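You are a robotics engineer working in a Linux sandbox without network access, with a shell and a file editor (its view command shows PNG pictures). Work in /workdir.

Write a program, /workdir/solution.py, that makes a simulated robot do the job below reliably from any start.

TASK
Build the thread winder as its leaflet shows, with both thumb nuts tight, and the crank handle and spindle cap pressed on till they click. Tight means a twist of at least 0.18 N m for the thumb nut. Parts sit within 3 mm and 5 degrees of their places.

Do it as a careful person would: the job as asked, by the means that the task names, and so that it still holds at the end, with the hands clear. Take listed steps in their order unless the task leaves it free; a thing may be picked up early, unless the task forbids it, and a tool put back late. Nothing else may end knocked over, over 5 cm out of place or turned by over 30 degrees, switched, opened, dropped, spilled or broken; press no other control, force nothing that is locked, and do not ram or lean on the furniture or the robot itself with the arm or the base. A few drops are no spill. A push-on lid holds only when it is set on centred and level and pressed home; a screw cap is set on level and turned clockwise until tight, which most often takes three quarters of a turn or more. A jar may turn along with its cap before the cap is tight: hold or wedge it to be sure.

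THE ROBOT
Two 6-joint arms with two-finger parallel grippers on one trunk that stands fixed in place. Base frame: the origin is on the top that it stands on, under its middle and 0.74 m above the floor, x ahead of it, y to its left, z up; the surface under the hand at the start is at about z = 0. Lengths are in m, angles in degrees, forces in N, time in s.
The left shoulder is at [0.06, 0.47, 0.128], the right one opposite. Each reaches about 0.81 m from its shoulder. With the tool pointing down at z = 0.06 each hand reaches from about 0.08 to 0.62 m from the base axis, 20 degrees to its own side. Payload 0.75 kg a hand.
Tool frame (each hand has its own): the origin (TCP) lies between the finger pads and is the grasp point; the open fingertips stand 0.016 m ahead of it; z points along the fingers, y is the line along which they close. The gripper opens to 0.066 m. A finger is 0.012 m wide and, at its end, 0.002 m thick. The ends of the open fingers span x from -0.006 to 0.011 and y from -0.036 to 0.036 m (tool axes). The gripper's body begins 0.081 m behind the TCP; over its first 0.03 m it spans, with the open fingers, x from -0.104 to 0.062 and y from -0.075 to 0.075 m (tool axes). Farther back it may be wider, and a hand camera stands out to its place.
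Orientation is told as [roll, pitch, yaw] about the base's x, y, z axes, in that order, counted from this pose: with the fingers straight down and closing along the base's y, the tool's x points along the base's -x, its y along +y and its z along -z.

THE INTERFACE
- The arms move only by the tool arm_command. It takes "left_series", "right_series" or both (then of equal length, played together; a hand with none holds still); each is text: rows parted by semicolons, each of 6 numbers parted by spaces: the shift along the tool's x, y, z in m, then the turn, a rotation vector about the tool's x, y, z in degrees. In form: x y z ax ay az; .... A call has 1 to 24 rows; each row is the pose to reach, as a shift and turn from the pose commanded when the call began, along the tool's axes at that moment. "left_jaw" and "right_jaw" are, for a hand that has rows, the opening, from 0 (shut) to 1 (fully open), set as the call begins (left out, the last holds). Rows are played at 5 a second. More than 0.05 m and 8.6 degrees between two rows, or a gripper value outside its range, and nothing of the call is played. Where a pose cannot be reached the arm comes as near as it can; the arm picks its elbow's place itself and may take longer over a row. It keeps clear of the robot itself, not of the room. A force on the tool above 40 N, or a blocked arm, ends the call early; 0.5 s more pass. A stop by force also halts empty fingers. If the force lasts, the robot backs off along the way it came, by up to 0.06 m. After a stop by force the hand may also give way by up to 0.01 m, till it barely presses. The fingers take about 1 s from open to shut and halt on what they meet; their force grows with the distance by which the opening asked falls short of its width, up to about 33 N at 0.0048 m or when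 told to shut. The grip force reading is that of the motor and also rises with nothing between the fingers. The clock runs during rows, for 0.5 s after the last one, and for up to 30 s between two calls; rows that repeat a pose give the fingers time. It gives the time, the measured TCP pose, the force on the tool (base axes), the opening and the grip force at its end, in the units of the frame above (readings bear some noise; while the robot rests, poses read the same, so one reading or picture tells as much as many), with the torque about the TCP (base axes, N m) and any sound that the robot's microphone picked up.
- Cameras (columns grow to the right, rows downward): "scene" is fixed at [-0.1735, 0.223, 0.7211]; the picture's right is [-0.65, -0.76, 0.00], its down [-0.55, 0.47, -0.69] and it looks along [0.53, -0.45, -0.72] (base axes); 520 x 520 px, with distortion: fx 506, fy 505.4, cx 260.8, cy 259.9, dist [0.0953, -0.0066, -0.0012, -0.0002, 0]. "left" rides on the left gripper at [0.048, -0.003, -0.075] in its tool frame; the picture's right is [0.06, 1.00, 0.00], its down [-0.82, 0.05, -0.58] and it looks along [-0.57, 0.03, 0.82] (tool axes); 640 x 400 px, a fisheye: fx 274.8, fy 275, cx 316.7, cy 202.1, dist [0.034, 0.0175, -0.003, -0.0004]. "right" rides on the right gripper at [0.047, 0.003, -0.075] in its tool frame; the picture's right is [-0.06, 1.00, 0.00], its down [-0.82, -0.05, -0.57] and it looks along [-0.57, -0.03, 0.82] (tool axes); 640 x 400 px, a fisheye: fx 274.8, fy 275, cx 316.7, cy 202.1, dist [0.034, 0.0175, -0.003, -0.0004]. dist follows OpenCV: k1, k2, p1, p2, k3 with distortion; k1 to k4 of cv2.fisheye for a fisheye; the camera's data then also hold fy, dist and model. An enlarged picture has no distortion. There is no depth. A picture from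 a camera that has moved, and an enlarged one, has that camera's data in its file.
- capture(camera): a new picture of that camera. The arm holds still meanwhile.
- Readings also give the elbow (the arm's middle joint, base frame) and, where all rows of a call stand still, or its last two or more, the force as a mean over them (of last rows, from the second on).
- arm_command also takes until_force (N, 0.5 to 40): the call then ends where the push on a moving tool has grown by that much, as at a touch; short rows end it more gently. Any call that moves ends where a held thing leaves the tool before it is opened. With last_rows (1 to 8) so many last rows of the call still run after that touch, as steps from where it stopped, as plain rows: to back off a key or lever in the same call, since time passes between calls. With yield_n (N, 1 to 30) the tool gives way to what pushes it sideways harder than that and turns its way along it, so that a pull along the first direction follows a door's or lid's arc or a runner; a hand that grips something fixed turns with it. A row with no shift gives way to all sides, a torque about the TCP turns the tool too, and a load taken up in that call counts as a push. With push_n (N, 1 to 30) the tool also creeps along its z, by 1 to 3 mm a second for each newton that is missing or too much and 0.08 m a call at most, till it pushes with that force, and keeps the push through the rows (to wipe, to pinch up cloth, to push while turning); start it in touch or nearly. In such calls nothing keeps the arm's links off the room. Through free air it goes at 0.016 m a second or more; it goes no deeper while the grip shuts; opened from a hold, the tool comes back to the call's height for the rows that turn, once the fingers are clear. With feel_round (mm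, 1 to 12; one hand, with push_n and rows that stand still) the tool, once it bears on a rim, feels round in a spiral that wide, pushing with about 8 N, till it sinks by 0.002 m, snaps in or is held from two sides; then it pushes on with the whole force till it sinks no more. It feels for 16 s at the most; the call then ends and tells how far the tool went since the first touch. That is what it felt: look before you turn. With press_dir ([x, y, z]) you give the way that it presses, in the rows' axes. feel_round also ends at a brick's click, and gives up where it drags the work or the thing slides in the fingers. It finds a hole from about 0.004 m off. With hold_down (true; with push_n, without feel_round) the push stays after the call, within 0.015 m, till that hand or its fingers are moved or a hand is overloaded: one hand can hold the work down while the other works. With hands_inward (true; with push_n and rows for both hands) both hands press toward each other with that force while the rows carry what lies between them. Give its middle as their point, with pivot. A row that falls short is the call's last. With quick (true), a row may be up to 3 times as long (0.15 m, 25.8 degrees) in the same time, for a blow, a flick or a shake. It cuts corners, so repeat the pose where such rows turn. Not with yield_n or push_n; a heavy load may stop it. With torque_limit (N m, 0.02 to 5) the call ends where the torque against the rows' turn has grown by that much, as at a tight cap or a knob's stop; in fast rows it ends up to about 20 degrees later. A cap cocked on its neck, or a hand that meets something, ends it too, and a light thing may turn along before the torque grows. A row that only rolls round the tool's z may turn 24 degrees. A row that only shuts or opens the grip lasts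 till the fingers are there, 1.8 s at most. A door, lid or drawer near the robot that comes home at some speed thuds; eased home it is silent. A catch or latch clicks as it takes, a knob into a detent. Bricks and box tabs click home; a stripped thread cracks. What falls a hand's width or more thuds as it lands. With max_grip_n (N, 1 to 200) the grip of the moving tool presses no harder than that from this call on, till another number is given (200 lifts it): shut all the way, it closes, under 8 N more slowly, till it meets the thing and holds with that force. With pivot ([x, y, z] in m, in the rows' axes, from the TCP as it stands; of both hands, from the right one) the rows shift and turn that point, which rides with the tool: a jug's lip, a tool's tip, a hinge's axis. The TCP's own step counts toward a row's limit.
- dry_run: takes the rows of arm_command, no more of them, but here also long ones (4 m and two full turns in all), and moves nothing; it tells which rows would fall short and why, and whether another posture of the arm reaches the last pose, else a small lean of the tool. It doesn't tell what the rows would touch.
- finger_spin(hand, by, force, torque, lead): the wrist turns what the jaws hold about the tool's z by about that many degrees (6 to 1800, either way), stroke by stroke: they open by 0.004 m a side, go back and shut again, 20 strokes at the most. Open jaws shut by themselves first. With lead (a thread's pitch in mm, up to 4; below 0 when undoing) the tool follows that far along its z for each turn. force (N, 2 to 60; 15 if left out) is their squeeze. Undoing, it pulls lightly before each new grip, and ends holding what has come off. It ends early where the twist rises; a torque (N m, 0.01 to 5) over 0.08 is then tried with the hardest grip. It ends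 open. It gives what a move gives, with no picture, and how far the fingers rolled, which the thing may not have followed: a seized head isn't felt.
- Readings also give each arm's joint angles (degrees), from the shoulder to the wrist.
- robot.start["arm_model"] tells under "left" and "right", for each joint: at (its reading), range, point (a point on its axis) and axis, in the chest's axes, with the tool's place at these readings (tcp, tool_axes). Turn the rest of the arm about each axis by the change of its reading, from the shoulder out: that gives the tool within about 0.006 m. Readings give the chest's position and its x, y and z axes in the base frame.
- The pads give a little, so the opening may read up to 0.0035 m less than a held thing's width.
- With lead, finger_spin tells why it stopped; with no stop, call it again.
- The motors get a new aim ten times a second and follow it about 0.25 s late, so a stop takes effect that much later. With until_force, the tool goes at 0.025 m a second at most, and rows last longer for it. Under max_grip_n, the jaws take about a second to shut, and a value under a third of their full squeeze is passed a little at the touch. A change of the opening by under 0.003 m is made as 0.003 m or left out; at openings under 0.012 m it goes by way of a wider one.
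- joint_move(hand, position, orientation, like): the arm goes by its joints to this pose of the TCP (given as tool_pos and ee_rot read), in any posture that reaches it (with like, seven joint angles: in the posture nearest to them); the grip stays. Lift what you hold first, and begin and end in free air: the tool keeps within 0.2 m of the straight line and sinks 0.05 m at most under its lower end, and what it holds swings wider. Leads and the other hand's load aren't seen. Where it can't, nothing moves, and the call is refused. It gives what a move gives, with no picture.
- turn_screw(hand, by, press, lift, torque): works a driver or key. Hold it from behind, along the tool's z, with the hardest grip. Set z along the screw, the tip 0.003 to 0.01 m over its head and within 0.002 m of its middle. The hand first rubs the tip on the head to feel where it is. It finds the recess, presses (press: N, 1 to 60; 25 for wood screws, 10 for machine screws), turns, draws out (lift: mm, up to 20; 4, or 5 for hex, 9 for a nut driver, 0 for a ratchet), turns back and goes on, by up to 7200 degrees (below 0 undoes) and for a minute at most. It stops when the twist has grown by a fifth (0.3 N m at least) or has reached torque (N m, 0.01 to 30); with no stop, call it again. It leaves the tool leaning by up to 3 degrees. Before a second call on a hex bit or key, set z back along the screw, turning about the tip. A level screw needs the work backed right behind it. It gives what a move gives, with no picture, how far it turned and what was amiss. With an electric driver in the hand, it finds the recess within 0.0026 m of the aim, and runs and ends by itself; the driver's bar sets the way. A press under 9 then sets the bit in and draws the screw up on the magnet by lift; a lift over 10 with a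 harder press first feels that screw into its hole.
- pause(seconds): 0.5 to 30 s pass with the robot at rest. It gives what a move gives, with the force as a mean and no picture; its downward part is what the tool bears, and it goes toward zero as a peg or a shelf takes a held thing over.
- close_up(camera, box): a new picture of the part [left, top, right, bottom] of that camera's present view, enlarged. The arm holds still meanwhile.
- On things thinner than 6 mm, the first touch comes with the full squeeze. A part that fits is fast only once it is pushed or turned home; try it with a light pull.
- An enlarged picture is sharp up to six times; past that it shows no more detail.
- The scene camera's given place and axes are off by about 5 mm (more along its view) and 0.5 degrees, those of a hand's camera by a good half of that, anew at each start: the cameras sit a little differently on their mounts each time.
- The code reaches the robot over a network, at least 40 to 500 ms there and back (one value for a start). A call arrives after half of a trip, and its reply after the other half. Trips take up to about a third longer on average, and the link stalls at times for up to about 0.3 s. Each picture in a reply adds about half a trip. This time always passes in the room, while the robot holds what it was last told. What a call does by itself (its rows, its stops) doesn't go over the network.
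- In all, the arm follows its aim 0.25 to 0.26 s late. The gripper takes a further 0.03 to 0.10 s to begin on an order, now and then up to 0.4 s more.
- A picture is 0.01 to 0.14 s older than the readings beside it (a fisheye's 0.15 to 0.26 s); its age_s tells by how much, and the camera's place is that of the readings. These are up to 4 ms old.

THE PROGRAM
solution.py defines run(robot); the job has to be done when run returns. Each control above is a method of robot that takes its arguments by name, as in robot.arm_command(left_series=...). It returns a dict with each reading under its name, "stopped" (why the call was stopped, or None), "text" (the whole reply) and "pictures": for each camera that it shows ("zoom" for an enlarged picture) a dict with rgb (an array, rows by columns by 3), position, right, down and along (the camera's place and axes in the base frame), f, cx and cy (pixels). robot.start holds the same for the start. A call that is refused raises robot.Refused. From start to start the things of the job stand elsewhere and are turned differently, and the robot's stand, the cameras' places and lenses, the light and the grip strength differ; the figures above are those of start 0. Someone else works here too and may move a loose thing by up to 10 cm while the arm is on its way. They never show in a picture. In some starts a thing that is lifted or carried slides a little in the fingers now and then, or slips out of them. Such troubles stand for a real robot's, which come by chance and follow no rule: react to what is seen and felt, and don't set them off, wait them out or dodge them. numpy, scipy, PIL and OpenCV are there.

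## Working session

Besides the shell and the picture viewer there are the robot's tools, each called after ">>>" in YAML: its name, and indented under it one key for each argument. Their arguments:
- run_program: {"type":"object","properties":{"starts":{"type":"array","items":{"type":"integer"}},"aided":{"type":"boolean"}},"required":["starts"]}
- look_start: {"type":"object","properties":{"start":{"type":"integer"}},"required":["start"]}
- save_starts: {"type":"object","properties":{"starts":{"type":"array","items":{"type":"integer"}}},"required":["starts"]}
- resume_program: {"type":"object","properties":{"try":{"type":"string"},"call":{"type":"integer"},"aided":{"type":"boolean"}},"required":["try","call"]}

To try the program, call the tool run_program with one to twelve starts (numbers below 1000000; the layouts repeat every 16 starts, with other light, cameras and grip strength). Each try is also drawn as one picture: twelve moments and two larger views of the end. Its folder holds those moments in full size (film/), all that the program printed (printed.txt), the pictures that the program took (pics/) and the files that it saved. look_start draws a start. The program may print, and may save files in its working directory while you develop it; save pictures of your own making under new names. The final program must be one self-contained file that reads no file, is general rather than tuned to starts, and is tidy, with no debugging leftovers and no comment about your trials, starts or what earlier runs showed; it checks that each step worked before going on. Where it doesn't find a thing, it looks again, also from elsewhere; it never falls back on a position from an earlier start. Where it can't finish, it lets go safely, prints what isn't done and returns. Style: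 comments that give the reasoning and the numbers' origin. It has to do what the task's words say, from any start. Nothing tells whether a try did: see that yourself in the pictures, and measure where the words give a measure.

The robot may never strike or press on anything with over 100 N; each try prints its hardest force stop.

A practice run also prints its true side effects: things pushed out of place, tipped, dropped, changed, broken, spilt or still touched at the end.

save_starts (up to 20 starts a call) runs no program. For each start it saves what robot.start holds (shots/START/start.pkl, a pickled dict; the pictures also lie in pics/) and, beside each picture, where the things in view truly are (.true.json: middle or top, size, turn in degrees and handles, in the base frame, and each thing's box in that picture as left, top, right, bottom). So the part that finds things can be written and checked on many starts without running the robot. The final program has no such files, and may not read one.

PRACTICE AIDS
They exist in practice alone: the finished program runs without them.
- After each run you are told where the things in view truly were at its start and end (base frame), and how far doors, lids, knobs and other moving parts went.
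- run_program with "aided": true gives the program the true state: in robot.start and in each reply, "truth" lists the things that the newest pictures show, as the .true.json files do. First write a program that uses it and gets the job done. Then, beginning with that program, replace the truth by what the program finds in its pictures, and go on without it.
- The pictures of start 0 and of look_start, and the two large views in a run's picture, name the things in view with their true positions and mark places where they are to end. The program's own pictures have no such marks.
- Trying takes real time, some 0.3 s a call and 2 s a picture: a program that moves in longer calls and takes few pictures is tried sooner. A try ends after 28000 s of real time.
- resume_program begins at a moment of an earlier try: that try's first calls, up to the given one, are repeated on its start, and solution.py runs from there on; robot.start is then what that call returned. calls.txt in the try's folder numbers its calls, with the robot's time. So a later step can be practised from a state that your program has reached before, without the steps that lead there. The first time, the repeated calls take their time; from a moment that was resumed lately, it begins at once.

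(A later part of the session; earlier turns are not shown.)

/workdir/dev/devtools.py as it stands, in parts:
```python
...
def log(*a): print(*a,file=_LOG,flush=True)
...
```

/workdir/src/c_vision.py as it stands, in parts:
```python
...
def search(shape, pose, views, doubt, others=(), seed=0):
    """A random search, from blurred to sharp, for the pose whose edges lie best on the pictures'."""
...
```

>>> run_program:
  starts: [214,217,218,219,220,221,222,223]
  aided: true

```text
start 214: the program ran to its end; ended at 2587 s after 1244 calls; force stops 0; side effects: none; picture: runs/063_start214/film.png
truly, at the start (base frame, m): winder base middle [0.231, -0.204, 0.033], turned -85.0 degrees; large red gear middle [0.151, 0.032, 0.026], turned -123.0 degrees; white gear middle [0.28, 0.025, 0.006], turned -119.0 degrees; green spindle gear middle [0.435, 0.04, 0.05], turned -94.0 degrees; bridge plate middle [0.374, -0.184, 0.014], turned -102.0 degrees; spacer sleeve middle [0.346, 0.045, 0.009], turned -96.0 degrees; spacer sleeve middle [0.431, -0.035, 0.009], turned -112.0 degrees; empty yellow core middle [0.317, -0.399, 0.031], turned -97.0 degrees; thread guide middle [0.338, -0.446, 0.036], turned -77.0 degrees; tension disc middle [0.463, -0.259, 0.005], turned -92.0 degrees; tension disc middle [0.374, -0.392, 0.005], turned -104.0 degrees; teal thread spool middle [0.438, -0.442, 0.046], turned -123.0 degrees; thumb nut middle [0.462, -0.142, 0.007], turned 88.0 degrees; thumb nut middle [0.448, -0.212, 0.007], turned 96.0 degrees; crank handle middle [0.191, -0.436, 0.019], turned -101.0 degrees; spindle cap middle [0.263, -0.438, 0.008], turned 64.0 degrees
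truly, at the end (base frame, m): winder base middle [0.231, -0.204, 0.033], turned -85.0 degrees; large red gear middle [0.224, -0.121, 0.044], turned 163.0 degrees; white gear middle [0.229, -0.181, 0.024], turned 84.0 degrees; green spindle gear middle [0.232, -0.223, 0.068], turned -99.0 degrees; bridge plate middle [0.227, -0.163, 0.037], turned -85.0 degrees; spacer sleeve middle [0.22, -0.067, 0.024], turned 148.0 degrees; spacer sleeve middle [0.235, -0.26, 0.024], turned -92.0 degrees; empty yellow core middle [0.232, -0.223, 0.076], turned -18.0 degrees; thread guide middle [0.197, -0.297, 0.052], turned -85.0 degrees; tension disc middle [0.206, -0.338, 0.03], turned 101.0 degrees; tension disc middle [0.206, -0.338, 0.021], turned 70.0 degrees; teal thread spool middle [0.272, -0.325, 0.062], turned -88.0 degrees; thumb nut middle [0.236, -0.261, 0.047], turned -11.0 degrees; thumb nut middle [0.219, -0.067, 0.047], turned -34.0 degrees; crank handle middle [0.222, -0.103, 0.078], turned -85.0 degrees; spindle cap middle [0.232, -0.223, 0.116], turned 113.0 degrees
red gear: the red gear is not where it should be
bridge: the bridge slipped out of the fingers
thumb nut: the thumb nut slipped out of the fingers
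tension disc: the tension disc slipped out of the fingers
tension disc: the tension disc slipped out of the fingers
thread guide: the thread guide slipped out of the fingers
all in place

start 217: the program ran to its end; ended at 2107 s after 1077 calls; force stops 0; side effects: none; picture: runs/063_start217/film.png
truly, at the start (base frame, m): winder base middle [0.25, -0.213, 0.033], turned -91.0 degrees; large red gear middle [0.217, 0.026, 0.026], turned -108.0 degrees; white gear middle [0.322, 0.019, 0.006], turned -67.0 degrees; green spindle gear middle [0.396, 0.057, 0.05], turned -92.0 degrees; bridge plate middle [0.37, -0.182, 0.014], turned -83.0 degrees; spacer sleeve middle [0.462, -0.019, 0.009], turned -73.0 degrees; spacer sleeve middle [0.459, -0.085, 0.009], turned -85.0 degrees; empty yellow core middle [0.332, -0.475, 0.031], turned -56.0 degrees; thread guide middle [0.352, -0.334, 0.036], turned -81.0 degrees; tension disc middle [0.437, -0.279, 0.005], turned -95.0 degrees; tension disc middle [0.39, -0.448, 0.005], turned -79.0 degrees; teal thread spool middle [0.397, -0.392, 0.046], turned -83.0 degrees; thumb nut middle [0.439, -0.137, 0.007], turned 110.0 degrees; thumb nut middle [0.452, -0.201, 0.007], turned 71.0 degrees; crank handle middle [0.234, -0.471, 0.019], turned -79.0 degrees; spindle cap middle [0.281, -0.5, 0.008], turned 96.0 degrees
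truly, at the end (base frame, m): winder base middle [0.25, -0.213, 0.033], turned -90.0 degrees; large red gear middle [0.251, -0.131, 0.044], turned -113.0 degrees; white gear middle [0.251, -0.191, 0.024], turned 146.0 degrees; green spindle gear middle [0.25, -0.233, 0.068], turned -103.0 degrees; bridge plate middle [0.25, -0.174, 0.037], turned -91.0 degrees; spacer sleeve middle [0.25, -0.27, 0.024], turned 1.0 degrees; spacer sleeve middle [0.251, -0.076, 0.024], turned -172.0 degrees; empty yellow core middle [0.249, -0.233, 0.076], turned 3.0 degrees; thread guide middle [0.208, -0.303, 0.052], turned 90.0 degrees; tension disc middle [0.213, -0.345, 0.03], turned 121.0 degrees; tension disc middle [0.213, -0.345, 0.021], turned 162.0 degrees; teal thread spool middle [0.279, -0.338, 0.062], turned -69.0 degrees; thumb nut middle [0.251, -0.076, 0.047], turned -16.0 degrees; thumb nut middle [0.25, -0.271, 0.047], turned -41.0 degrees; crank handle middle [0.251, -0.112, 0.078], turned -91.0 degrees; spindle cap middle [0.25, -0.233, 0.116], turned 170.0 degrees
thumb nut: the thumb nut slipped out of the fingers
tension disc: the tension disc slipped out of the fingers
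thread guide: the thread guide slipped out of the fingers
all in place

start 218: the program ran to its end; ended at 2014 s after 1038 calls; force stops 0; side effects: none; picture: runs/063_start218/film.png
truly, at the start (base frame, m): winder base middle [0.267, -0.218, 0.033], turned -83.0 degrees; large red gear middle [0.107, -0.067, 0.026], turned -71.0 degrees; white gear middle [0.369, 0.011, 0.006], turned -101.0 degrees; green spindle gear middle [0.44, 0.088, 0.05], turned -115.0 degrees; bridge plate middle [0.396, -0.193, 0.014], turned -89.0 degrees; spacer sleeve middle [0.441, 0.035, 0.009], turned -100.0 degrees; spacer sleeve middle [0.463, -0.071, 0.009], turned -116.0 degrees; empty yellow core middle [0.303, -0.437, 0.031], turned -66.0 degrees; thread guide middle [0.374, -0.354, 0.036], turned -121.0 degrees; tension disc middle [0.457, -0.26, 0.005], turned -81.0 degrees; tension disc middle [0.442, -0.344, 0.005], turned -55.0 degrees; teal thread spool middle [0.406, -0.512, 0.046], turned -72.0 degrees; thumb nut middle [0.456, -0.133, 0.007], turned 87.0 degrees; thumb nut middle [0.458, -0.192, 0.007], turned 98.0 degrees; crank handle middle [0.201, -0.462, 0.019], turned -123.0 degrees; spindle cap middle [0.259, -0.496, 0.008], turned 102.0 degrees
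truly, at the end (base frame, m): winder base middle [0.267, -0.218, 0.033], turned -83.0 degrees; large red gear middle [0.256, -0.135, 0.044], turned 0.0 degrees; white gear middle [0.264, -0.195, 0.024], turned 109.0 degrees; green spindle gear middle [0.27, -0.237, 0.068], turned -128.0 degrees; bridge plate middle [0.261, -0.178, 0.037], turned -82.0 degrees; spacer sleeve middle [0.249, -0.082, 0.024], turned 143.0 degrees; spacer sleeve middle [0.275, -0.274, 0.024], turned -33.0 degrees; empty yellow core middle [0.27, -0.237, 0.076], turned -28.0 degrees; thread guide middle [0.237, -0.312, 0.052], turned 97.0 degrees; tension disc middle [0.248, -0.353, 0.03], turned 127.0 degrees; tension disc middle [0.249, -0.353, 0.021], turned 118.0 degrees; teal thread spool middle [0.313, -0.336, 0.062], turned -49.0 degrees; thumb nut middle [0.249, -0.082, 0.047], turned -63.0 degrees; thumb nut middle [0.274, -0.275, 0.047], turned -5.0 degrees; crank handle middle [0.254, -0.117, 0.078], turned -82.0 degrees; spindle cap middle [0.27, -0.237, 0.116], turned 155.0 degrees
red gear: the red gear slipped out of the fingers
tension disc: the tension disc slipped out of the fingers
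all in place

start 219: the program ran to its end; ended at 1430 s after 691 calls; force stops 0; side effects: none; picture: runs/063_start219/film.png
truly, at the start (base frame, m): winder base middle [0.224, -0.249, 0.033], turned -94.0 degrees; large red gear middle [0.162, -0.01, 0.026], turned -79.0 degrees; white gear middle [0.342, 0.007, 0.006], turned -105.0 degrees; green spindle gear middle [0.454, 0.081, 0.05], turned -82.0 degrees; bridge plate middle [0.366, -0.232, 0.014], turned -94.0 degrees; spacer sleeve middle [0.462, 0.006, 0.009], turned -56.0 degrees; spacer sleeve middle [0.414, -0.066, 0.009], turned -125.0 degrees; empty yellow core middle [0.258, -0.446, 0.031], turned -85.0 degrees; thread guide middle [0.424, -0.389, 0.036], turned -68.0 degrees; tension disc middle [0.446, -0.234, 0.005], turned -105.0 degrees; tension disc middle [0.353, -0.421, 0.005], turned -83.0 degrees; teal thread spool middle [0.334, -0.514, 0.046], turned -81.0 degrees; thumb nut middle [0.332, -0.07, 0.007], turned 98.0 degrees; thumb nut middle [0.429, -0.164, 0.007], turned 98.0 degrees; crank handle middle [0.207, -0.478, 0.019], turned -103.0 degrees; spindle cap middle [0.196, -0.541, 0.008], turned 61.0 degrees
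truly, at the end (base frame, m): winder base middle [0.224, -0.249, 0.033], turned -94.0 degrees; large red gear middle [0.23, -0.166, 0.044], turned -131.0 degrees; white gear middle [0.226, -0.227, 0.024], turned 97.0 degrees; green spindle gear middle [0.222, -0.269, 0.068], turned -79.0 degrees; bridge plate middle [0.226, -0.21, 0.037], turned -94.0 degrees; spacer sleeve middle [0.22, -0.306, 0.025], turned -46.0 degrees; spacer sleeve middle [0.234, -0.112, 0.024], turned -100.0 degrees; empty yellow core middle [0.258, -0.446, 0.031], turned -85.0 degrees; thread guide middle [0.424, -0.389, 0.036], turned -68.0 degrees; tension disc middle [0.446, -0.234, 0.005], turned -105.0 degrees; tension disc middle [0.353, -0.421, 0.005], turned -83.0 degrees; teal thread spool middle [0.334, -0.514, 0.046], turned -81.0 degrees; thumb nut middle [0.234, -0.112, 0.047], turned 57.0 degrees; thumb nut middle [0.049, 0.03, 0.013], turned -180.0 degrees; crank handle middle [0.207, -0.478, 0.019], turned -103.0 degrees; spindle cap middle [0.196, -0.541, 0.008], turned 61.0 degrees
bridge: the bridge slipped out of the fingers
thumb nut: the thumb nut is not where it should be
thumb nut: the thumb nut slipped out of the fingers
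thumb nut: there is no room to stand the thumb nut up
thumb nut: there is no room to stand the thumb nut up
thumb nut: there is no room to stand the thumb nut up
thumb nut: there is no room to stand the thumb nut up
thumb nut: there is no room to stand the thumb nut up
failed  File "solution.py", line 1923, in mount
    raise Trouble(f"the {name} could not be mounted")
<run_path>.Trouble: the thumb nut could not be mounted

thumb nut [-195.4    0.1    0.4] yaw 0; core [174.   47.3 -43.8] yaw 0; crank [330.8  -4.2 -58.8] yaw -9; cap [ 273.1   -7.9 -107.3] yaw 0; tension disc [ 29.7 176.4 -16. ] yaw 0; tension disc [ 29.7 176.4 -25. ] yaw 0; thread guide [ 35.1 251.  -16. ] yaw 26; spool [131.5  97.3 -16. ] yaw 0

start 220: the program ran to its end; ended at 1933 s after 1096 calls; force stops 0; side effects: none; picture: runs/063_start220/film.png
truly, at the start (base frame, m): winder base middle [0.266, -0.23, 0.033], turned -94.0 degrees; large red gear middle [0.241, -0.007, 0.026], turned -88.0 degrees; white gear middle [0.389, -0.048, 0.006], turned -110.0 degrees; green spindle gear middle [0.49, 0.038, 0.05], turned -101.0 degrees; bridge plate middle [0.378, -0.206, 0.014], turned -90.0 degrees; spacer sleeve middle [0.427, 0.041, 0.009], turned -68.0 degrees; spacer sleeve middle [0.379, 0.023, 0.009], turned -102.0 degrees; empty yellow core middle [0.267, -0.426, 0.031], turned -62.0 degrees; thread guide middle [0.409, -0.416, 0.036], turned -82.0 degrees; tension disc middle [0.456, -0.273, 0.005], turned -86.0 degrees; tension disc middle [0.454, -0.409, 0.005], turned -111.0 degrees; teal thread spool middle [0.368, -0.529, 0.046], turned -53.0 degrees; thumb nut middle [0.44, -0.152, 0.007], turned 74.0 degrees; thumb nut middle [0.46, -0.214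, 0.007], turned 92.0 degrees; crank handle middle [0.21, -0.443, 0.019], turned -111.0 degrees; spindle cap middle [0.32, -0.458, 0.008], turned 103.0 degrees
truly, at the end (base frame, m): winder base middle [0.266, -0.23, 0.033], turned -94.0 degrees; large red gear middle [0.271, -0.148, 0.044], turned -86.0 degrees; white gear middle [0.267, -0.207, 0.024], turned 98.0 degrees; green spindle gear middle [0.264, -0.25, 0.068], turned -108.0 degrees; bridge plate middle [0.268, -0.19, 0.037], turned -94.0 degrees; spacer sleeve middle [0.262, -0.287, 0.024], turned -60.0 degrees; spacer sleeve middle [0.275, -0.094, 0.024], turned 75.0 degrees; empty yellow core middle [0.264, -0.25, 0.076], turned -21.0 degrees; thread guide middle [0.218, -0.317, 0.052], turned -93.0 degrees; tension disc middle [0.221, -0.359, 0.03], turned 103.0 degrees; tension disc middle [0.221, -0.359, 0.021], turned 66.0 degrees; teal thread spool middle [0.287, -0.356, 0.062], turned -11.0 degrees; thumb nut middle [0.275, -0.094, 0.047], turned -77.0 degrees; thumb nut middle [0.262, -0.288, 0.047], turned -17.0 degrees; crank handle middle [0.273, -0.129, 0.078], turned -94.0 degrees; spindle cap middle [0.264, -0.25, 0.116], turned 159.0 degrees
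thread guide: the thread guide slipped out of the fingers
all in place

start 221: the program ran to its end; ended at 2364 s after 1201 calls; force stops 0; side effects: none; picture: runs/063_start221/film.png
truly, at the start (base frame, m): winder base middle [0.238, -0.231, 0.033], turned -71.0 degrees; large red gear middle [0.166, 0.026, 0.026], turned -108.0 degrees; white gear middle [0.36, -0.019, 0.006], turned -83.0 degrees; green spindle gear middle [0.474, 0.068, 0.05], turned -108.0 degrees; bridge plate middle [0.39, -0.185, 0.014], turned -90.0 degrees; spacer sleeve middle [0.356, 0.064, 0.009], turned -107.0 degrees; spacer sleeve middle [0.417, -0.026, 0.009], turned -87.0 degrees; empty yellow core middle [0.282, -0.432, 0.031], turned -65.0 degrees; thread guide middle [0.458, -0.405, 0.036], turned -102.0 degrees; tension disc middle [0.456, -0.28, 0.005], turned -92.0 degrees; tension disc middle [0.343, -0.469, 0.005], turned -123.0 degrees; teal thread spool middle [0.419, -0.482, 0.046], turned -94.0 degrees; thumb nut middle [0.462, -0.157, 0.007], turned 85.0 degrees; thumb nut middle [0.408, -0.326, 0.007], turned 73.0 degrees; crank handle middle [0.203, -0.469, 0.019], turned -88.0 degrees; spindle cap middle [0.376, -0.415, 0.008], turned 77.0 degrees
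truly, at the end (base frame, m): winder base middle [0.237, -0.232, 0.033], turned -71.0 degrees; large red gear middle [0.21, -0.153, 0.044], turned -48.0 degrees; white gear middle [0.23, -0.21, 0.024], turned -150.0 degrees; green spindle gear middle [0.244, -0.25, 0.068], turned -86.0 degrees; bridge plate middle [0.224, -0.193, 0.037], turned -71.0 degrees; spacer sleeve middle [0.193, -0.102, 0.024], turned 152.0 degrees; spacer sleeve middle [0.256, -0.286, 0.024], turned -52.0 degrees; empty yellow core middle [0.244, -0.25, 0.076], turned -31.0 degrees; thread guide middle [0.227, -0.33, 0.052], turned 109.0 degrees; tension disc middle [0.247, -0.368, 0.03], turned 106.0 degrees; tension disc middle [0.247, -0.368, 0.021], turned 158.0 degrees; teal thread spool middle [0.307, -0.339, 0.062], turned -61.0 degrees; thumb nut middle [0.256, -0.286, 0.047], turned 52.0 degrees; thumb nut middle [0.193, -0.102, 0.047], turned 68.0 degrees; crank handle middle [0.205, -0.136, 0.078], turned -72.0 degrees; spindle cap middle [0.244, -0.25, 0.117], turned 140.0 degrees
sleeve: the sleeve is not where it should be
bridge: the bridge slipped out of the fingers
thumb nut: the thumb nut slipped out of the fingers
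tension disc: the tension disc slipped out of the fingers
cap [-0.9  0.4  1.7] yaw 0

start 222: the program ran to its end; ended at 2189 s after 1171 calls; force stops 0; side effects: none; picture: runs/063_start222/film.png
truly, at the start (base frame, m): winder base middle [0.223, -0.222, 0.033], turned -103.0 degrees; large red gear middle [0.141, 0.027, 0.026], turned -102.0 degrees; white gear middle [0.291, 0.028, 0.006], turned -59.0 degrees; green spindle gear middle [0.426, 0.08, 0.05], turned -72.0 degrees; bridge plate middle [0.381, -0.194, 0.014], turned -81.0 degrees; spacer sleeve middle [0.391, 0.011, 0.009], turned -83.0 degrees; spacer sleeve middle [0.454, -0.058, 0.009], turned -92.0 degrees; empty yellow core middle [0.258, -0.429, 0.031], turned -71.0 degrees; thread guide middle [0.379, -0.451, 0.036], turned -114.0 degrees; tension disc middle [0.455, -0.293, 0.005], turned -94.0 degrees; tension disc middle [0.459, -0.244, 0.005], turned -93.0 degrees; teal thread spool middle [0.371, -0.363, 0.046], turned -81.0 degrees; thumb nut middle [0.456, -0.139, 0.007], turned 99.0 degrees; thumb nut middle [0.452, -0.192, 0.007], turned 85.0 degrees; crank handle middle [0.183, -0.458, 0.019], turned -95.0 degrees; spindle cap middle [0.278, -0.532, 0.008], turned 88.0 degrees
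truly, at the end (base frame, m): winder base middle [0.223, -0.222, 0.033], turned -103.0 degrees; large red gear middle [0.242, -0.141, 0.044], turned -66.0 degrees; white gear middle [0.228, -0.2, 0.024], turned 133.0 degrees; green spindle gear middle [0.218, -0.241, 0.068], turned -59.0 degrees; bridge plate middle [0.231, -0.184, 0.037], turned -103.0 degrees; spacer sleeve middle [0.254, -0.088, 0.024], turned 83.0 degrees; spacer sleeve middle [0.21, -0.278, 0.024], turned -108.0 degrees; empty yellow core middle [0.219, -0.241, 0.076], turned -39.0 degrees; thread guide middle [0.162, -0.3, 0.052], turned -103.0 degrees; tension disc middle [0.158, -0.342, 0.021], turned 133.0 degrees; tension disc middle [0.158, -0.342, 0.03], turned -21.0 degrees; teal thread spool middle [0.224, -0.349, 0.062], turned -65.0 degrees; thumb nut middle [0.21, -0.278, 0.047], turned -72.0 degrees; thumb nut middle [0.254, -0.088, 0.047], turned 1.0 degrees; crank handle middle [0.246, -0.123, 0.078], turned -104.0 degrees; spindle cap middle [0.218, -0.241, 0.116], turned 134.0 degrees
bridge: the bridge slipped out of the fingers
tension disc: the tension disc slipped out of the fingers
tension disc: the tension disc has shifted too far in the fingers
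thread guide: the thread guide slipped out of the fingers
all in place

start 223: the program ran to its end; ended at 1673 s after 818 calls; force stops 0; side effects: winder nut0 on the floor; picture: runs/063_start223/film.png
truly, at the start (base frame, m): winder base middle [0.22, -0.219, 0.033], turned -108.0 degrees; large red gear middle [0.243, 0.033, 0.026], turned -104.0 degrees; white gear middle [0.39, -0.024, 0.006], turned -99.0 degrees; green spindle gear middle [0.407, 0.046, 0.05], turned -103.0 degrees; bridge plate middle [0.376, -0.251, 0.014], turned -85.0 degrees; spacer sleeve middle [0.473, 0.024, 0.009], turned -89.0 degrees; spacer sleeve middle [0.455, -0.077, 0.009], turned -91.0 degrees; empty yellow core middle [0.233, -0.422, 0.031], turned -68.0 degrees; thread guide middle [0.354, -0.437, 0.036], turned -98.0 degrees; tension disc middle [0.454, -0.264, 0.005], turned -79.0 degrees; tension disc middle [0.455, -0.315, 0.005], turned -86.0 degrees; teal thread spool middle [0.411, -0.42, 0.046], turned -95.0 degrees; thumb nut middle [0.382, -0.094, 0.007], turned 115.0 degrees; thumb nut middle [0.44, -0.123, 0.007], turned 108.0 degrees; crank handle middle [0.204, -0.497, 0.019], turned -76.0 degrees; spindle cap middle [0.33, -0.489, 0.008], turned 66.0 degrees
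truly, at the end (base frame, m): winder base middle [0.22, -0.219, 0.033], turned -108.0 degrees; large red gear middle [0.245, -0.14, 0.044], turned -115.0 degrees; white gear middle [0.227, -0.198, 0.024], turned 106.0 degrees; green spindle gear middle [0.214, -0.238, 0.068], turned -93.0 degrees; bridge plate middle [0.232, -0.181, 0.037], turned -108.0 degrees; spacer sleeve middle [0.202, -0.274, 0.025], turned -93.0 degrees; spacer sleeve middle [0.262, -0.089, 0.024], turned -109.0 degrees; empty yellow core middle [0.233, -0.422, 0.031], turned -68.0 degrees; thread guide middle [0.354, -0.437, 0.036], turned -98.0 degrees; tension disc middle [0.454, -0.264, 0.005], turned -79.0 degrees; tension disc middle [0.455, -0.315, 0.005], turned -86.0 degrees; teal thread spool middle [0.411, -0.42, 0.046], turned -95.0 degrees; thumb nut middle [-0.345, 0.426, -0.726], turned 160.0 degrees; thumb nut middle [0.262, -0.089, 0.047], turned 26.0 degrees; crank handle middle [0.204, -0.497, 0.019], turned -76.0 degrees; spindle cap middle [0.33, -0.489, 0.008], turned 66.0 degrees
thumb nut: the thumb nut slipped out of the fingers
thumb nut: the thumb nut is not where it should be
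thumb nut: the thumb nut is not where it should be
thumb nut: the thumb nut is not where it should be
thumb nut: the thumb nut is not where it should be
thumb nut: the thumb nut is not where it should be
thumb nut: the thumb nut is not where it should be
thumb nut: there is no room to stand the thumb nut up
thumb nut: the thumb nut is not where it should be
thumb nut: the thumb nut is not where it should be
failed  File "solution.py", line 1923, in mount
    raise Trouble(f"the {name} could not be mounted")
<run_path>.Trouble: the thumb nut could not be mounted

thumb nut [-194.6   -0.6    0.4] yaw 0; core [168.9  74.7 -43.8] yaw 0; crank [367.9  80.2 -58.8] yaw 32; cap [ 202.6  187.7 -107.3] yaw 0; tension disc [-114.2  288.8  -16. ] yaw 0; tension disc [-114.2  288.8  -25. ] yaw 0; thread guide [ 75.3 236.5 -16. ] yaw 10; spool [  6.9 212.9 -16. ] yaw 0
```

```bash
cd /workdir; grep -n "choose cap" -A45 runs/063_start221/log.txt | cut -c1-220 | head -70; grep -n "def judge" -A28 dev/*.py | head -60
```

```text
1517:  choose cap score 7.4 grip,pitch,turn,end,src,dst [  0.     0.   345.   135.     7.96   8.21] at [ 376.67 -420.21   -0.36]
1518-    route rise 0 spare 3.2 ends [21.76 16.22]
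1519-      play 17 t 1953.7 F [5.2, 1.0, -1.1] gap 39.9 off [ 0.53  0.18 -0.66 -0.15  0.07  0.32] 
1520-    fit cap 1 share 0.92 n 130 moved [-0.69  0.77 -0.43  0.06 -0.04  0.  ] sd [0.25 0.14 0.7  0.46 0.47 0.  ]
1521-    snap 79 cap
1522-      play 3 t 1957.2 F [3.2, 0.4, -0.2] gap 39.9 off [ 0.39  0.03 -0.46  0.03 -0.23  0.28] 
1523-      play 6 t 1959.2 F [-2.5, -0.7, -1.1] gap 39.9 off [-0.27 -0.29  0.06  0.13  0.06 -0.28] 
1524-      play 3 t 1960.8 F [1.4, 0.8, -1.3] gap 39.9 off [ 0.13 -0.04  0.08 -0.01  0.05  0.01] 
1525-    settle [1.26 0.98] sag [ 0.08  0.91  0.43  0.01 -0.03  0.  ]
1526-      play 1 t 1962.2 F [0.0, 0.4, -0.4] gap 21.0 off [ 0.04 -0.03  0.06 -0.01  0.06 -0.05] 
1527-  gripped 21.0 25.6
1528-      play 4 t 1963.9 F [0.4, 0.9, -0.3] gap 21.0 off [-0.11 -0.24  0.03  0.02 -0.05 -0.21] 
1529-    vantage 37 cost 0.55 (45, 0, 0)
1530-    route rise 0 spare 2.4 ends [12.03 24.18]
1531-      play 15 t 1968.5 F [-1.1, -0.3, -2.8] gap 21.0 off [-0.27 -0.4   0.78  0.1   0.09  0.25] 
1532-    fit cap 1 share 0.82 n 104 moved [ 0.55 -0.   -0.31  0.01 -0.34  0.  ] sd [0.26 0.18 0.37 0.8  0.7  0.  ]
1533-    snap 80 cap
1534-    fit base 1 share 0.81 n 200 moved [-1.61 -0.1   0.06  0.11  0.   -0.05] sd [0.74 0.26 0.81 0.27 0.28 0.17]
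1535-    snap 81 base
1536-    fit green gear 1 share 0.84 n 104 moved [ 0.04  0.01 -0.02  0.06  0.28 -0.  ] sd [0.29 0.29 0.2  0.17 0.17 2.  ]
1537-    snap 82 green gear
1538-    room now 3.2 planned 3.0
1539-      play 6 t 1973.6 F [3.3, 3.7, 0.4] gap 21.0 off [ 0.21 -0.61  0.21 -0.09 -0.03  0.11] 
1540-      play 3 t 1975.0 F [-1.8, 0.4, -0.3] gap 21.0 off [ 0.04 -0.31  0.22 -0.07 -0.03 -0.01] 
1541-      play 3 t 1976.5 F [-1.3, 0.3, -1.4] gap 21.0 off [ 0.   -0.04  0.11 -0.07 -0.09 -0.06] 
1542-    settle [1.04 0.34] sag [ 0.15  0.55  0.6  -0.03 -0.07 -0.  ]
1543-      play 3 t 1977.9 F [0.7, 3.1, -1.1] gap 21.0 off [ 0.    0.05 -0.23  0.05  0.25 -0.01] 
1544-    down 8.0 [ 0.35  0.11  8.88  0.06  0.06 -0.  ]
1545-      play 3 t 1979.3 F [-0.6, 0.3, -0.4] gap 21.0 off [ 0.02  0.02 -0.17  0.06  0.13 -0.03] 
1546-    down 3.5 [ 0.55  0.19  4.27  0.05 -0.04  0.03]
1547-      play 3 t 1980.8 F [-1.9, -0.4, 0.6] gap 21.0 off [-0.03 -0.11 -0.08  0.07  0.16 -0.01] 
1548-    down 0.0 [-0.1   0.11  0.98  0.05 -0.05 -0.05]
1549-    fit cap 1 share 0.82 n 105 moved [-0.13  0.04  0.17 -0.01  0.17 -0.  ] sd [0.25 0.17 0.35 0.75 0.68 0.  ]
1550-    snap 83 cap
1551-  down [ 0.07  0.06  1.24  0.02  0.03 -0.04]
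1552-      play 1 t 1984.0 F [-0.1, 1.4, 0.4] gap 32.1 off [-0.09 -0.12 -0.1   0.17  0.09 -0.21]  heard: snap
1553-      play 6 t 1986.0 F [-2.1, -1.0, -1.3] gap 32.1 off [-0.28 -0.24  0.17  0.22  0.09 -0.12] 
1554-    fit base 1 share 0.80 n 314 moved [ 0.03 -0.13 -0.1   0.05 -0.07  0.02] sd [0.42 0.18 0.54 0.27 0.26 0.16]
1555-    snap 84 base
1556-    fit cap 1 share 0.84 n 130 moved [ 0.25  0.09  0.6   0.1  -0.36  0.  ] sd [0.26 0.15 0.68 0.7  0.68 0.  ]
1557-    snap 85 cap
1558-  placed cap [ 0.26  0.1   1.84  0.1  -0.36 -0.04]
1559-    route rise 0 spare 2.6 ends [33.08 13.22]
1560-      play 7 t 1991.3 F [0.6, -1.1, 1.7] gap 0.0 off [-0.43 -0.27 -0.59 -0.04  0.63 -0.45] 
1561-      play 4 t 1992.9 F [0.1, -0.3, 0.0] gap 0.0 off [-0.14  0.01 -0.29  0.11  0.32 -0.29] 
1562-    settle [0.66] sag [ 0.11  0.48  0.56 -0.03  0.06 -0.09]
dev/common.py:20:def judge(truth,places):
dev/common.py-21-    if not truth: return 'no truth'
dev/common.py-22-    T=true_things(truth);B=[p for k,p in T if k=='base'][0];out=[]
dev/common.py-23-    for p in places:
dev/common.py-24-        xy=p.xy if p.host=='base' else PINS[p.host][:2]
dev/common.py-25-        z=p.seat+(0 if p.host=='base' else 17.8);c=[inv(B@flat(*xy,z))@q for k,q in T if k==p.kind.name]
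dev/common.py-26-        if not c: out.append(p.kind.name+' unseen');continue
dev/common.py-27-        e=min(c,key=lambda e:norm(e[:3,3]));yaw=0 if p.yaw is None or 'gear' in p.kind.name else wrap(yaw_of(e)-p.yaw,p.kind.period)/DEG
dev/common.py-28-        if norm(e[:3,3])>2.6 or abs(e[2,3])>1.5 or abs(yaw)>2.5: out.append('%s %s yaw %.0f'%(p.kind.name,e[:3,3].round(1),yaw))
dev/common.py-29-    return '; '.join(out) or 'all in place'
dev/common.py-30-def dev_run(robot,resume=None,steps=range(15)):
dev/common.py-31-    import traceback
dev/common.py-32-    robot,b,places,k0=resumed(robot,resume) if resume else fresh(robot)
dev/common.py-33-    robot.builder=b
dev/common.py-34-    try:
dev/common.py-35-        for k in [k for k in steps if k>=k0]:
dev/common.py-36-            save(b,robot,places,k);robot.busy=places[k].kind.name
dev/common.py-37-            b.mount(places[k])
dev/common.py-38-        save(b,robot,places,15)
dev/common.py-39-    except Exception: log(traceback.format_exc());print('failed',traceback.format_exc()[-150:])
dev/common.py-40-    try:
dev/common.py-41-        b.travel(posed(*LOOKOUTS[0]),66,150);b.hand.look(None)
dev/common.py-42-        res=judge(robot.truth,[places[k] for k in steps]);log('JUDGE',res);print(res)
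dev/common.py-43-    except Exception: log(traceback.format_exc())
```

```bash
cd /workdir; sed -n 1562,1600p runs/063_start221/log.txt | cut -c1-220; for r in runs/063_start2{14,17,18,20,22}; do echo $r; grep -A60 "choose cap" $r/log.txt | grep -E "heard|press|placed cap|  down \[" | cut -c1-200; done; cat src/f_hand.py
```

```text
    settle [0.66] sag [ 0.11  0.48  0.56 -0.03  0.06 -0.09]
      play 3 t 1994.4 F [0.2, 2.4, 3.7] gap 0.0 off [-0.09 -0.15 -0.55  0.07  0.04 -0.15] 
    press 0 [-2.64 -0.01 -3.48 -0.11 -0.65 -0.05] [0.2, 2.4, 3.7] []
      play 4 t 1996.0 F [-0.8, 0.1, 12.1] gap 0.0 off [-0.12 -0.93 -0.87 -0.   -0.08  0.13] 
    press 6 [-0.93 -0.58 -0.89 -0.01 -0.26  0.25] [-0.8, 0.1, 12.1] []
      play 4 t 1997.7 F [1.8, 1.2, 1.4] gap 0.0 off [-0.09 -0.1  -0.1  -0.01 -0.16  0.16] 
      play 6 t 1999.7 F [-2.8, -3.1, -2.8] gap 39.9 off [-0.1  -0.5   0.7   0.04 -0.27  0.34] 
    fit base 1 share 0.81 n 355 moved [ 0.21 -0.2  -0.11  0.01 -0.06  0.04] sd [0.42 0.17 0.55 0.27 0.25 0.14]
    snap 86 base
    fit cap 1 share 0.88 n 130 moved [ 0.23  0.02 -0.01  0.06 -0.33  0.  ] sd [0.26 0.16 0.77 0.7  0.69 0.  ]
    snap 87 cap
  placed cap [ 0.24  0.03  1.84  0.06 -0.33 -0.05]
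=== step 11 tension disc call 1013 t 2002.1 cpu 318
  choose tension disc score 10.9 grip,pitch,turn,end,src,dst [ 0.    8.    0.   45.   13.99 12.91] at [ 342.31 -474.08   -0.55]
    route rise 20 spare 4.1 ends [42.74 36.84]
      play 13 t 2010.2 F [-1.5, 1.2, -1.2] gap 48.1 off [ 0.28 -0.31 -0.28 -0.06  0.31  0.05] 
    fit tension disc 1 share 0.94 n 112 moved [-0.53  0.43 -0.04  0.02  0.05 -0.  ] sd [0.31 0.1  0.62 0.49 0.48 0.  ]
    snap 88 tension disc
      play 3 t 2013.7 F [-0.3, -0.6, -1.4] gap 48.1 off [-0.03 -0.23 -0.25 -0.22  0.35  0.15] 
      play 6 t 2015.7 F [-2.3, -1.2, 0.4] gap 48.1 off [-0.05 -0.21 -0.09 -0.2   0.06  0.08] 
      play 3 t 2017.2 F [4.6, 0.5, -1.4] gap 48.1 off [ 0.03 -0.2  -0.01  0.07  0.07  0.16] 
    settle [1.2  0.51] sag [-0.01  0.71  0.36 -0.1   0.24  0.05]
      play 1 t 2018.6 F [0.6, 1.6, -0.2] gap 28.8 off [ 0.   -0.14 -0.    0.22  0.05 -0.06] 
  gripped 28.8 25.5
      play 4 t 2020.2 F [-2.0, 1.2, 0.1] gap 28.8 off [-0.14 -0.29  0.32  0.2  -0.31 -0.39] 
    vantage 34 cost 0.36 (14, 0, 0)
    route rise 20 spare 0.4 ends [33.33 11.83]
      play 5 t 2023.1 F [-2.7, 0.6, -0.2] gap 28.8 off [-0.01 -0.07  0.22  0.13 -0.64 -0.19] 
      play 1 t 2024.3 F [0.2, 0.0, 1.1] gap 42.8 off [-0.05  0.16  0.17  0.22 -0.49 -0.35] 
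      play 1 t 2025.9 F [1.0, -0.5, -1.9] gap 0.0 off [ 0.01  0.24  0.14  0.07 -0.28 -0.28] 
DROP tension disc share 0.44 from z 46 [([0.456, -0.28, 0.005], [0.0, 0.009]), ([0.315, -0.419, 0.005], [0.0, 0.009])] call 1028
  SLIDE tension disc -45.5 true [0.315, -0.419, 0.005] [0.0, 0.009] in travel call 1028 gap 0.0
  TROUBLE tension disc the tension disc slipped out of the fingers call 1028
      play 1 t 2029.0 F [0.3, -0.4, -0.8] gap 10.1 off [ 0.02  0.22  0.12 -0.16 -0.29  0.18] 
      play 6 t 2031.1 F [-3.3, -1.2, 0.2] gap 10.1 off [ 0.17 -0.22  0.22  0.23 -0.06  0.14] 
    route rise 150 spare 34.7 ends [48.8 99. ]
      play 16 t 2035.2 F [-5.3, -6.3, -4.9] gap 65.9 off [-0.01 -0.55  1.01 -0.2  -0.42 -0.38] 
    route rise 0 spare 81.0 ends [99. 99.]
      play 10 t 2039.9 F [3.3, 1.5, 3.3] gap 65.9 off [-0.36  0.18  0.13  0.07 -0.25 -0.09] 
runs/063_start214
  down [ 0.72 -0.16  1.02 -0.43 -0.4  -0.  ]
  placed cap [-0.97 -1.05  0.9   0.88 -0.79  0.  ]
    press 0 [-1.3  -0.48 -2.27  0.07 -0.19  0.07] [0.7, 1.7, 1.7] []
    press 6 [-0.33  0.    0.02  0.06 -0.09  0.06] [1.8, 2.0, 9.3] []
      play 4 t 1935.6 F [-0.5, 0.5, 14.5] gap 0.0 off [-0.01 -1.34 -1.24  0.04 -0.08  0.04]  heard: snap
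    press 10 [-0.27  0.09  1.01 -0.05  0.1   0.06] [-0.5, 0.5, 14.5] ['heard: snap']
runs/063_start217
  down [ 0.11 -0.37  0.91 -0.25  0.04 -0.12]
  placed cap [-0.25 -0.37  1.18  0.4  -0.36 -0.12]
    press 0 [-1.39 -0.2  -2.83  0.02 -0.21 -0.17] [2.1, 1.8, 2.5] []
    press 6 [-0.82  0.23 -0.53  0.02 -0.21 -0.07] [0.4, 1.4, 10.9] []
      play 4 t 1559.6 F [-0.5, 0.0, 15.6] gap 0.0 off [-0.01 -1.36 -1.33 -0.02 -0.03  0.03]  heard: snap
    press 10 [-0.53 -0.06  0.69  0.03  0.09  0.03] [-0.5, 0.0, 15.6] ['heard: snap']
  placed cap [-0.63 -1.13  0.5   0.46 -0.32 -0.12]
runs/063_start218
  down [ 0.39  0.06  1.54 -0.18  0.02  0.04]
  placed cap [-0.23 -1.11  1.56  0.51 -0.56  0.05]
    press 0 [-1.37 -0.27 -1.49  0.02 -0.22  0.19] [4.6, 4.4, 1.8] []
    press 6 [-1.16 -0.21 -0.39  0.02 -0.22  0.09] [1.3, 2.4, 10.3] []
      play 4 t 1658.6 F [3.1, 2.9, 18.1] gap 0.0 off [ 0.02 -1.47 -1.31 -0.03 -0.2   0.13]  heard: snap
    press 10 [-1.02  0.08  0.52  0.02 -0.12  0.1 ] [3.1, 2.9, 18.1] ['heard: snap']
  placed cap [-0.38 -1.35  0.49  0.59 -0.58  0.04]
runs/063_start220
  down [ 0.89 -0.53  1.4  -0.14 -0.26 -0.04]
  placed cap [ 0.32  0.06  1.43  0.32 -0.6  -0.03]
    press 0 [-0.68  0.67 -2.52  0.08 -0.14 -0.17] [-0.1, 0.3, 1.1] []
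    press 6 [-0.75  0.59 -0.02  0.08 -0.14 -0.16] [2.3, 3.5, 11.3] []
      play 4 t 1491.7 F [0.8, 1.6, 18.0] gap 0.0 off [ 0.13 -1.4  -1.22  0.02 -0.21 -0.13]  heard: snap
    press 10 [-0.54  0.8   0.88 -0.02 -0.05 -0.26] [0.8, 1.6, 18.0] ['heard: snap']
runs/063_start222
  down [ 0.7   0.38  1.71  0.09 -0.19 -0.04]
  placed cap [-0.6  -0.47  1.82 -0.13 -0.27 -0.04]
    press 0 [-2.52  0.43 -1.5   0.13 -0.37  0.01] [3.5, 5.6, 2.3] []
    press 6 [-1.57  0.45 -0.67  0.03 -0.17  0.02] [1.5, 2.2, 10.7] []
      play 3 t 1610.1 F [-0.1, 0.4, 16.3] gap 0.0 off [ 0.17 -1.31 -1.36 -0.02 -0.1   0.19]  heard: snap
    press 10 [-0.98  0.69  0.14  0.03 -0.07  0.01] [-0.1, 0.4, 16.3] ['heard: snap']
  placed cap [ 1.25  0.63  0.71  0.32 -0.16 -0.05]
class Hand:
    """The right arm, steered joint by joint, and its camera.

    A joint rests anywhere within the slack of its friction around its aim plus a sag. So each move
    aims past the goal by that slack, and its last row goes back to the middle, where nothing creeps.
    The sag changes with posture and load, and is learnt from where the joints come to rest.
    """

    SLACK = DEG * np.array([0.3, 0.6, 0.42, 0.15, 0.15, 0.2])  # half the gap between rests from either side
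    SAG = DEG * np.array([0, 1.0, 0.55, 0, 0, 0])  # the middle of that gap, on average over the table
    STIFFNESS = 1000 * np.array([70, 115, 130, 70, 22, 22])  # N mm a radian, from pressing on the table

    def __init__(self, robot):
        self.robot, self.kinematics = robot, Kinematics(robot.start, "right")
        self.clicks = 0
        self.take(robot.start)
        self.forget_aim()
        self.lens = View(robot.start["pictures"]["right"])
        self.calibration = Calibration(self.kinematics, inv(self.kinematics.forward(self.read)[0]) @ self.lens.pose)

    def take(self, reply):
        """The tool's pose is read more finely than the joints are, so they are worked back from it."""
        axes = Rotation.from_euler("xyz", reply["right_ee_rot"], degrees=True).as_matrix() @ DOWN
        rough = DEG * np.array(reply["right_joint angles"])[JOINTS]
        fine = self.kinematics.solve(frame(axes, 1000 * np.array(reply["right_tool_pos"])), rough)
        self.read = rough if fine is None else fine
        self.reply, self.gap = reply, 1000 * reply["right_finger_gap"]
        self.twist = -axes[:, 2] @ reply["right_torque"]  # N m against a clockwise roll
        self.clicks += "snap" in str(reply.get("heard"))
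        return reply

    def forget_aim(self):
        """Rows count from the robot's own aim, which no reading tells; stops and many grips shift it."""
        self.sag = self.SAG
        self.aim, self.aim_known = self.read - self.sag, False

    @property
    def joints(self):
        return self.read + self.calibration.offsets

    @property
    def pose(self):
        return self.kinematics.forward(self.joints)[0]

    def reach(self, goal, near=None, margin=DEG):
        """Joint angles for the pose, or None.

        Plans keep off the joints' ends, and 7 mm short of a straight arm; but a joint that is already
        near its end may stay there.
        """
        ends = self.kinematics.limits + self.calibration.offsets
        low, high = ends + margin * np.array([[3, 3, 17, 3, 3, 3], [-3, -3, -3, -3, -8, -3]])
        if near is None:
            dx, dy, _ = apply(goal, (0, 0, -200)) - self.kinematics.points[0]
            bearing = np.arctan2(dy, dx)
            near = np.array([bearing, 0.5, 1.1, 0, 1.6, wrap(bearing - yaw_of(goal @ frame(DOWN)))])
        else:
            low, high = np.clip([np.minimum(low, near - DEG), np.maximum(high, near + DEG)], *ends)
        joints = self.kinematics.solve(goal, near)
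        return joints if joints is not None and (joints > low).all() and (joints < high).all() else None

    def play(self, aims, pace=40, **options):
        """Plays joint aims as rows, with more rows between them to stay under the 50 mm and 8.6 degrees allowed."""
        forward, rows, last = self.kinematics.forward, [], self.aim
        for aim in aims:
            speeds = np.array([forward(joints)[1] @ (aim - last) for joints in np.linspace(last, aim, 5)])
            count = int(np.linalg.norm(speeds.reshape(-1, 2, 3) / [[pace], [7.4 * DEG]], axis=2).max()) + 1
            rows += list(np.linspace(last, aim, count + 1)[1:])
            last = aim
        for part in np.array_split(rows, (len(rows) + 23) // 24):
            back = inv(forward(self.aim)[0])
            steps = [untwist(back @ forward(aim)[0]) / np.repeat([1000, DEG], 3) for aim in part]
            series = "; ".join(" ".join(f"{value:.6f}" for value in step) for step in steps)
            self.take(self.robot.arm_command(right_series=series, **options))
            self.aim = part[-1]
            log("      play", len(part), "t", self.reply["time_s"], "F", self.reply["right_contact_force"], "gap %.1f" % self.gap, "off", (self.read - self.aim - self.sag) / DEG, self.reply["stopped"] or "", *extra(self.reply))  # dev
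            if self.reply["stopped"] or "out of reach" in self.reply["text"]:
                self.forget_aim()
                return False
        return True

    def swing(self, pose):
        """Goes by the joints to a pose as it is read; the aim is then known for certain."""
        angles = Rotation.from_matrix(pose[:3, :3] @ DOWN).as_euler("xyz", degrees=True)
        self.take(self.robot.joint_move(hand="right", position=list(pose[:3, 3] / 1000), orientation=list(angles),
                                        like=self.reply["right_joint angles"]))
        aim = self.kinematics.solve(pose, self.read)
        self.aim, self.aim_known = self.read - self.sag if aim is None else aim, True
        self.rest()

    def follow(self, path, learn=True, **options):
        """Moves through the joint angles of the path."""
        aims, last = [], self.joints
        for joints in path:
            way = np.sign(joints - last) * (abs(joints - last) > 0.06 * DEG)
            middle = joints - self.calibration.offsets - self.sag
            aims.append(middle + way * self.SLACK)
            last = joints
        done = self.play(aims + [aims[-1], middle], **options)
        miss = path[-1] - self.joints
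        if done and learn and abs(miss).max() < 2 * DEG:
            self.sag = self.sag - 0.3 * miss * abs(way)
        return done

    def through(self, poses):
        path = [self.joints]
        for pose in poses:
            path.append(self.reach(pose, path[-1], 0))
            if path[-1] is None:
                raise Trouble("a pose on the way is out of reach")
        return path[1:]

    def line(self, goal, step=12, **options):
        """Moves the tool straight to the pose."""
        start = self.pose
        change = untwist(inv(start) @ goal)
        shares = np.linspace(0, 1, int(max(norm(change[:3]) / step, norm(change[3:]) / (7 * DEG))) + 2)[1:]
        return self.follow(self.through([start @ twist(share * change) for share in shares]), **options)

    def error(self, goal, points):
        """How far the worst of these points of the tool is from its place; height counts a third."""
        return np.linalg.norm((apply(self.pose, points) - apply(goal, points)) * (1, 1, 1 / 3), axis=1).max()

    def settle(self, goal, points, within, tries=5, learn=True):
        """Moves to the pose again and again, until the points lie within that of their places; gives the error.

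        In free air a large error shrinks by a third each time. If it stays, something is in the way.
        """
        going, errors = self.line(goal, learn=learn), [np.inf, self.error(goal, points)]
        for _ in range(tries):
            if not going or errors[-1] < within or errors[-1] > 0.9 * errors[-2] > 3.2:
                break
            going = self.line(goal)
            errors.append(self.error(goal, points))
        log("    settle", np.array(errors[1:]), "sag", self.sag / DEG)  # dev
        return errors[-1]

    def press(self, goal, force):
        """Aims at the pose with a downward force on top; aiming deeper instead would push sideways too."""
        joints = self.through([goal])[0]
        give = force * self.kinematics.forward(joints)[1][2] / self.STIFFNESS
        aim = joints - self.calibration.offsets - self.sag - give
        return self.play([aim, aim], pace=3)

    def jaws(self, gap, **options):
        self.play([self.aim], right_jaw=min(gap / 66, 1), **options)
        return self.gap

    def roll(self, poses, gap):
        """Sets the fingers and gives them 0.6 s, then rolls through the poses; the wrist stays wound up."""
        path = self.through(poses)
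        way = np.sign(path[-1][5] - self.joints[5]) * np.eye(6)[5]
        aims = [joints - self.calibration.offsets - self.sag + way * self.SLACK for joints in path]
        if gap is None:
            return self.play(aims)
        return self.play([self.aim] * 3 + aims, right_jaw=gap / 66)

    def rest(self):
        self.take(self.robot.pause(seconds=0.5))

    def box(self, points, least=90):
        """A square part of the camera's picture that holds the points."""
        self.lens.pose = self.pose @ self.calibration.mount
        pixels = self.lens.project(np.asarray(points))
        half = np.clip(np.ptp(pixels, axis=0).max() / 2 + 8, least, 180)
        middle = np.clip((pixels.min(0) + pixels.max(0)) / 2, np.array([60, 0]) + half, np.array([580, 400]) - half)
        return [int(v) for v in np.r_[middle - half, middle + half]]

    def look(self, *boxes):
        """Enlarged pictures (the whole one for None); taken again if a joint slipped meanwhile."""
        for _ in range(3):
            before = self.pose
            views = [View(self.robot.close_up(camera="right", box=box)["pictures"]["zoom"] if box else
                          self.robot.capture(camera="right")["pictures"]["right"]) for box in boxes]
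            self.rest()
            if self.error(before, [(0, 0, 60)]) < 0.5:
                break
            log("    look again", self.error(before, [(0, 0, 60)]))  # dev
        for view in views:
            view.pose = self.pose @ self.calibration.mount
            view.fingers = [moved(solid, self.pose) for solid in finger_shape(self.gap).solids]
        return views
```

```bash
cd /workdir; grep -n "heard" runs/063_start221/log.txt | cut -c1-200; cat > /tmp/capscan.py <<'EOF'
import glob,re
for f in sorted(glob.glob('/workdir/runs/0[2-9]*/log.txt')):
    t=open(f).read()
    m=re.search(r'=== step 10 cap.*?(?==== step 11|\Z)',t,re.S)
    if not m: continue
    s=m.group(0);L=s.split('\n')
    first=[i for i,l in enumerate(L) if 'heard: snap' in l and 'play' in l]
    p0=[i for i,l in enumerate(L) if 'press 0' in l]
    if not first or not p0: continue
    placed=[l.split('[')[1].split()[2] for l in L if 'placed cap' in l]
    j=re.search(r'JUDGE (.*)',t)
    early=first[0]<p0[0]
    pr=[l.split()[1] for l in L if l.strip().startswith('press') and 'snap' in l]
    if early or (j and 'cap [' in j.group(1)): print(f.split('/')[-2],'EARLY' if early else '',len(first),placed,pr,j and j.group(1)[:70], '|', L[first[0]][:60] if early else '')
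EOF
python3 /tmp/capscan.py
```

```text
406:      play 1 t 556.5 F [1.0, 2.7, -0.2] gap 55.4 off [ 0.07  0.18 -0.53  0.14  0.12 -0.06]  heard: thud
870:      play 1 t 1137.2 F [-7.4, -5.2, -4.8] gap 39.3 off [-0.05  0.24 -0.28  0.09  0.36 -0.11]  heard: thud
1507:      play 4 t 1935.0 F [-0.6, -1.5, 18.6] gap 0.0 off [-0.   -1.68 -1.29 -0.22 -0.11  0.01]  heard: snap
1508:    press 10 [-0.98 -0.64  0.03  0.19 -0.14 -0.09] [-0.6, -1.5, 18.6] ['heard: snap']
1552:      play 1 t 1984.0 F [-0.1, 1.4, 0.4] gap 32.1 off [-0.09 -0.12 -0.1   0.17  0.09 -0.21]  heard: snap
044_start84 EARLY 1 ['1.44', '1.62'] [] cap [-1.1 -0.7  1.7] yaw 0 |       play 1 t 1544.1 F [0.5, -1.4, -0.2] gap 32.0 off [ 0.1
045_start96 EARLY 1 ['2.69', '2.35'] [] all in place |       play 3 t 1596.6 F [0.1, -0.6, 4.7] gap 20.9 off [ 0.02
046_start105 EARLY 1 ['1.24', '1.54'] [] cap [-0.2 -1.   1.7] yaw 0 |       play 1 t 1418.6 F [2.2, 2.3, -0.7] gap 31.9 off [ 0.02
053_start154 EARLY 1 ['1.47', '0.3'] [] tension disc [-1.8 -1.9  0. ] yaw 0; tension disc [-1.8 -1.9  0. ] yaw |       play 3 t 2090.4 F [1.0, -0.5, 3.1] gap 20.9 off [ 0.08
058_start179 EARLY 1 ['1.63', '1.72'] [] None |       play 1 t 1711.2 F [1.0, 1.6, 1.1] gap 32.0 off [-0.03 
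063_start221 EARLY 1 ['1.84', '1.84'] [] cap [-0.9  0.4  1.7] yaw 0 |       play 1 t 1984.0 F [-0.1, 1.4, 0.4] gap 32.1 off [-0.09
```

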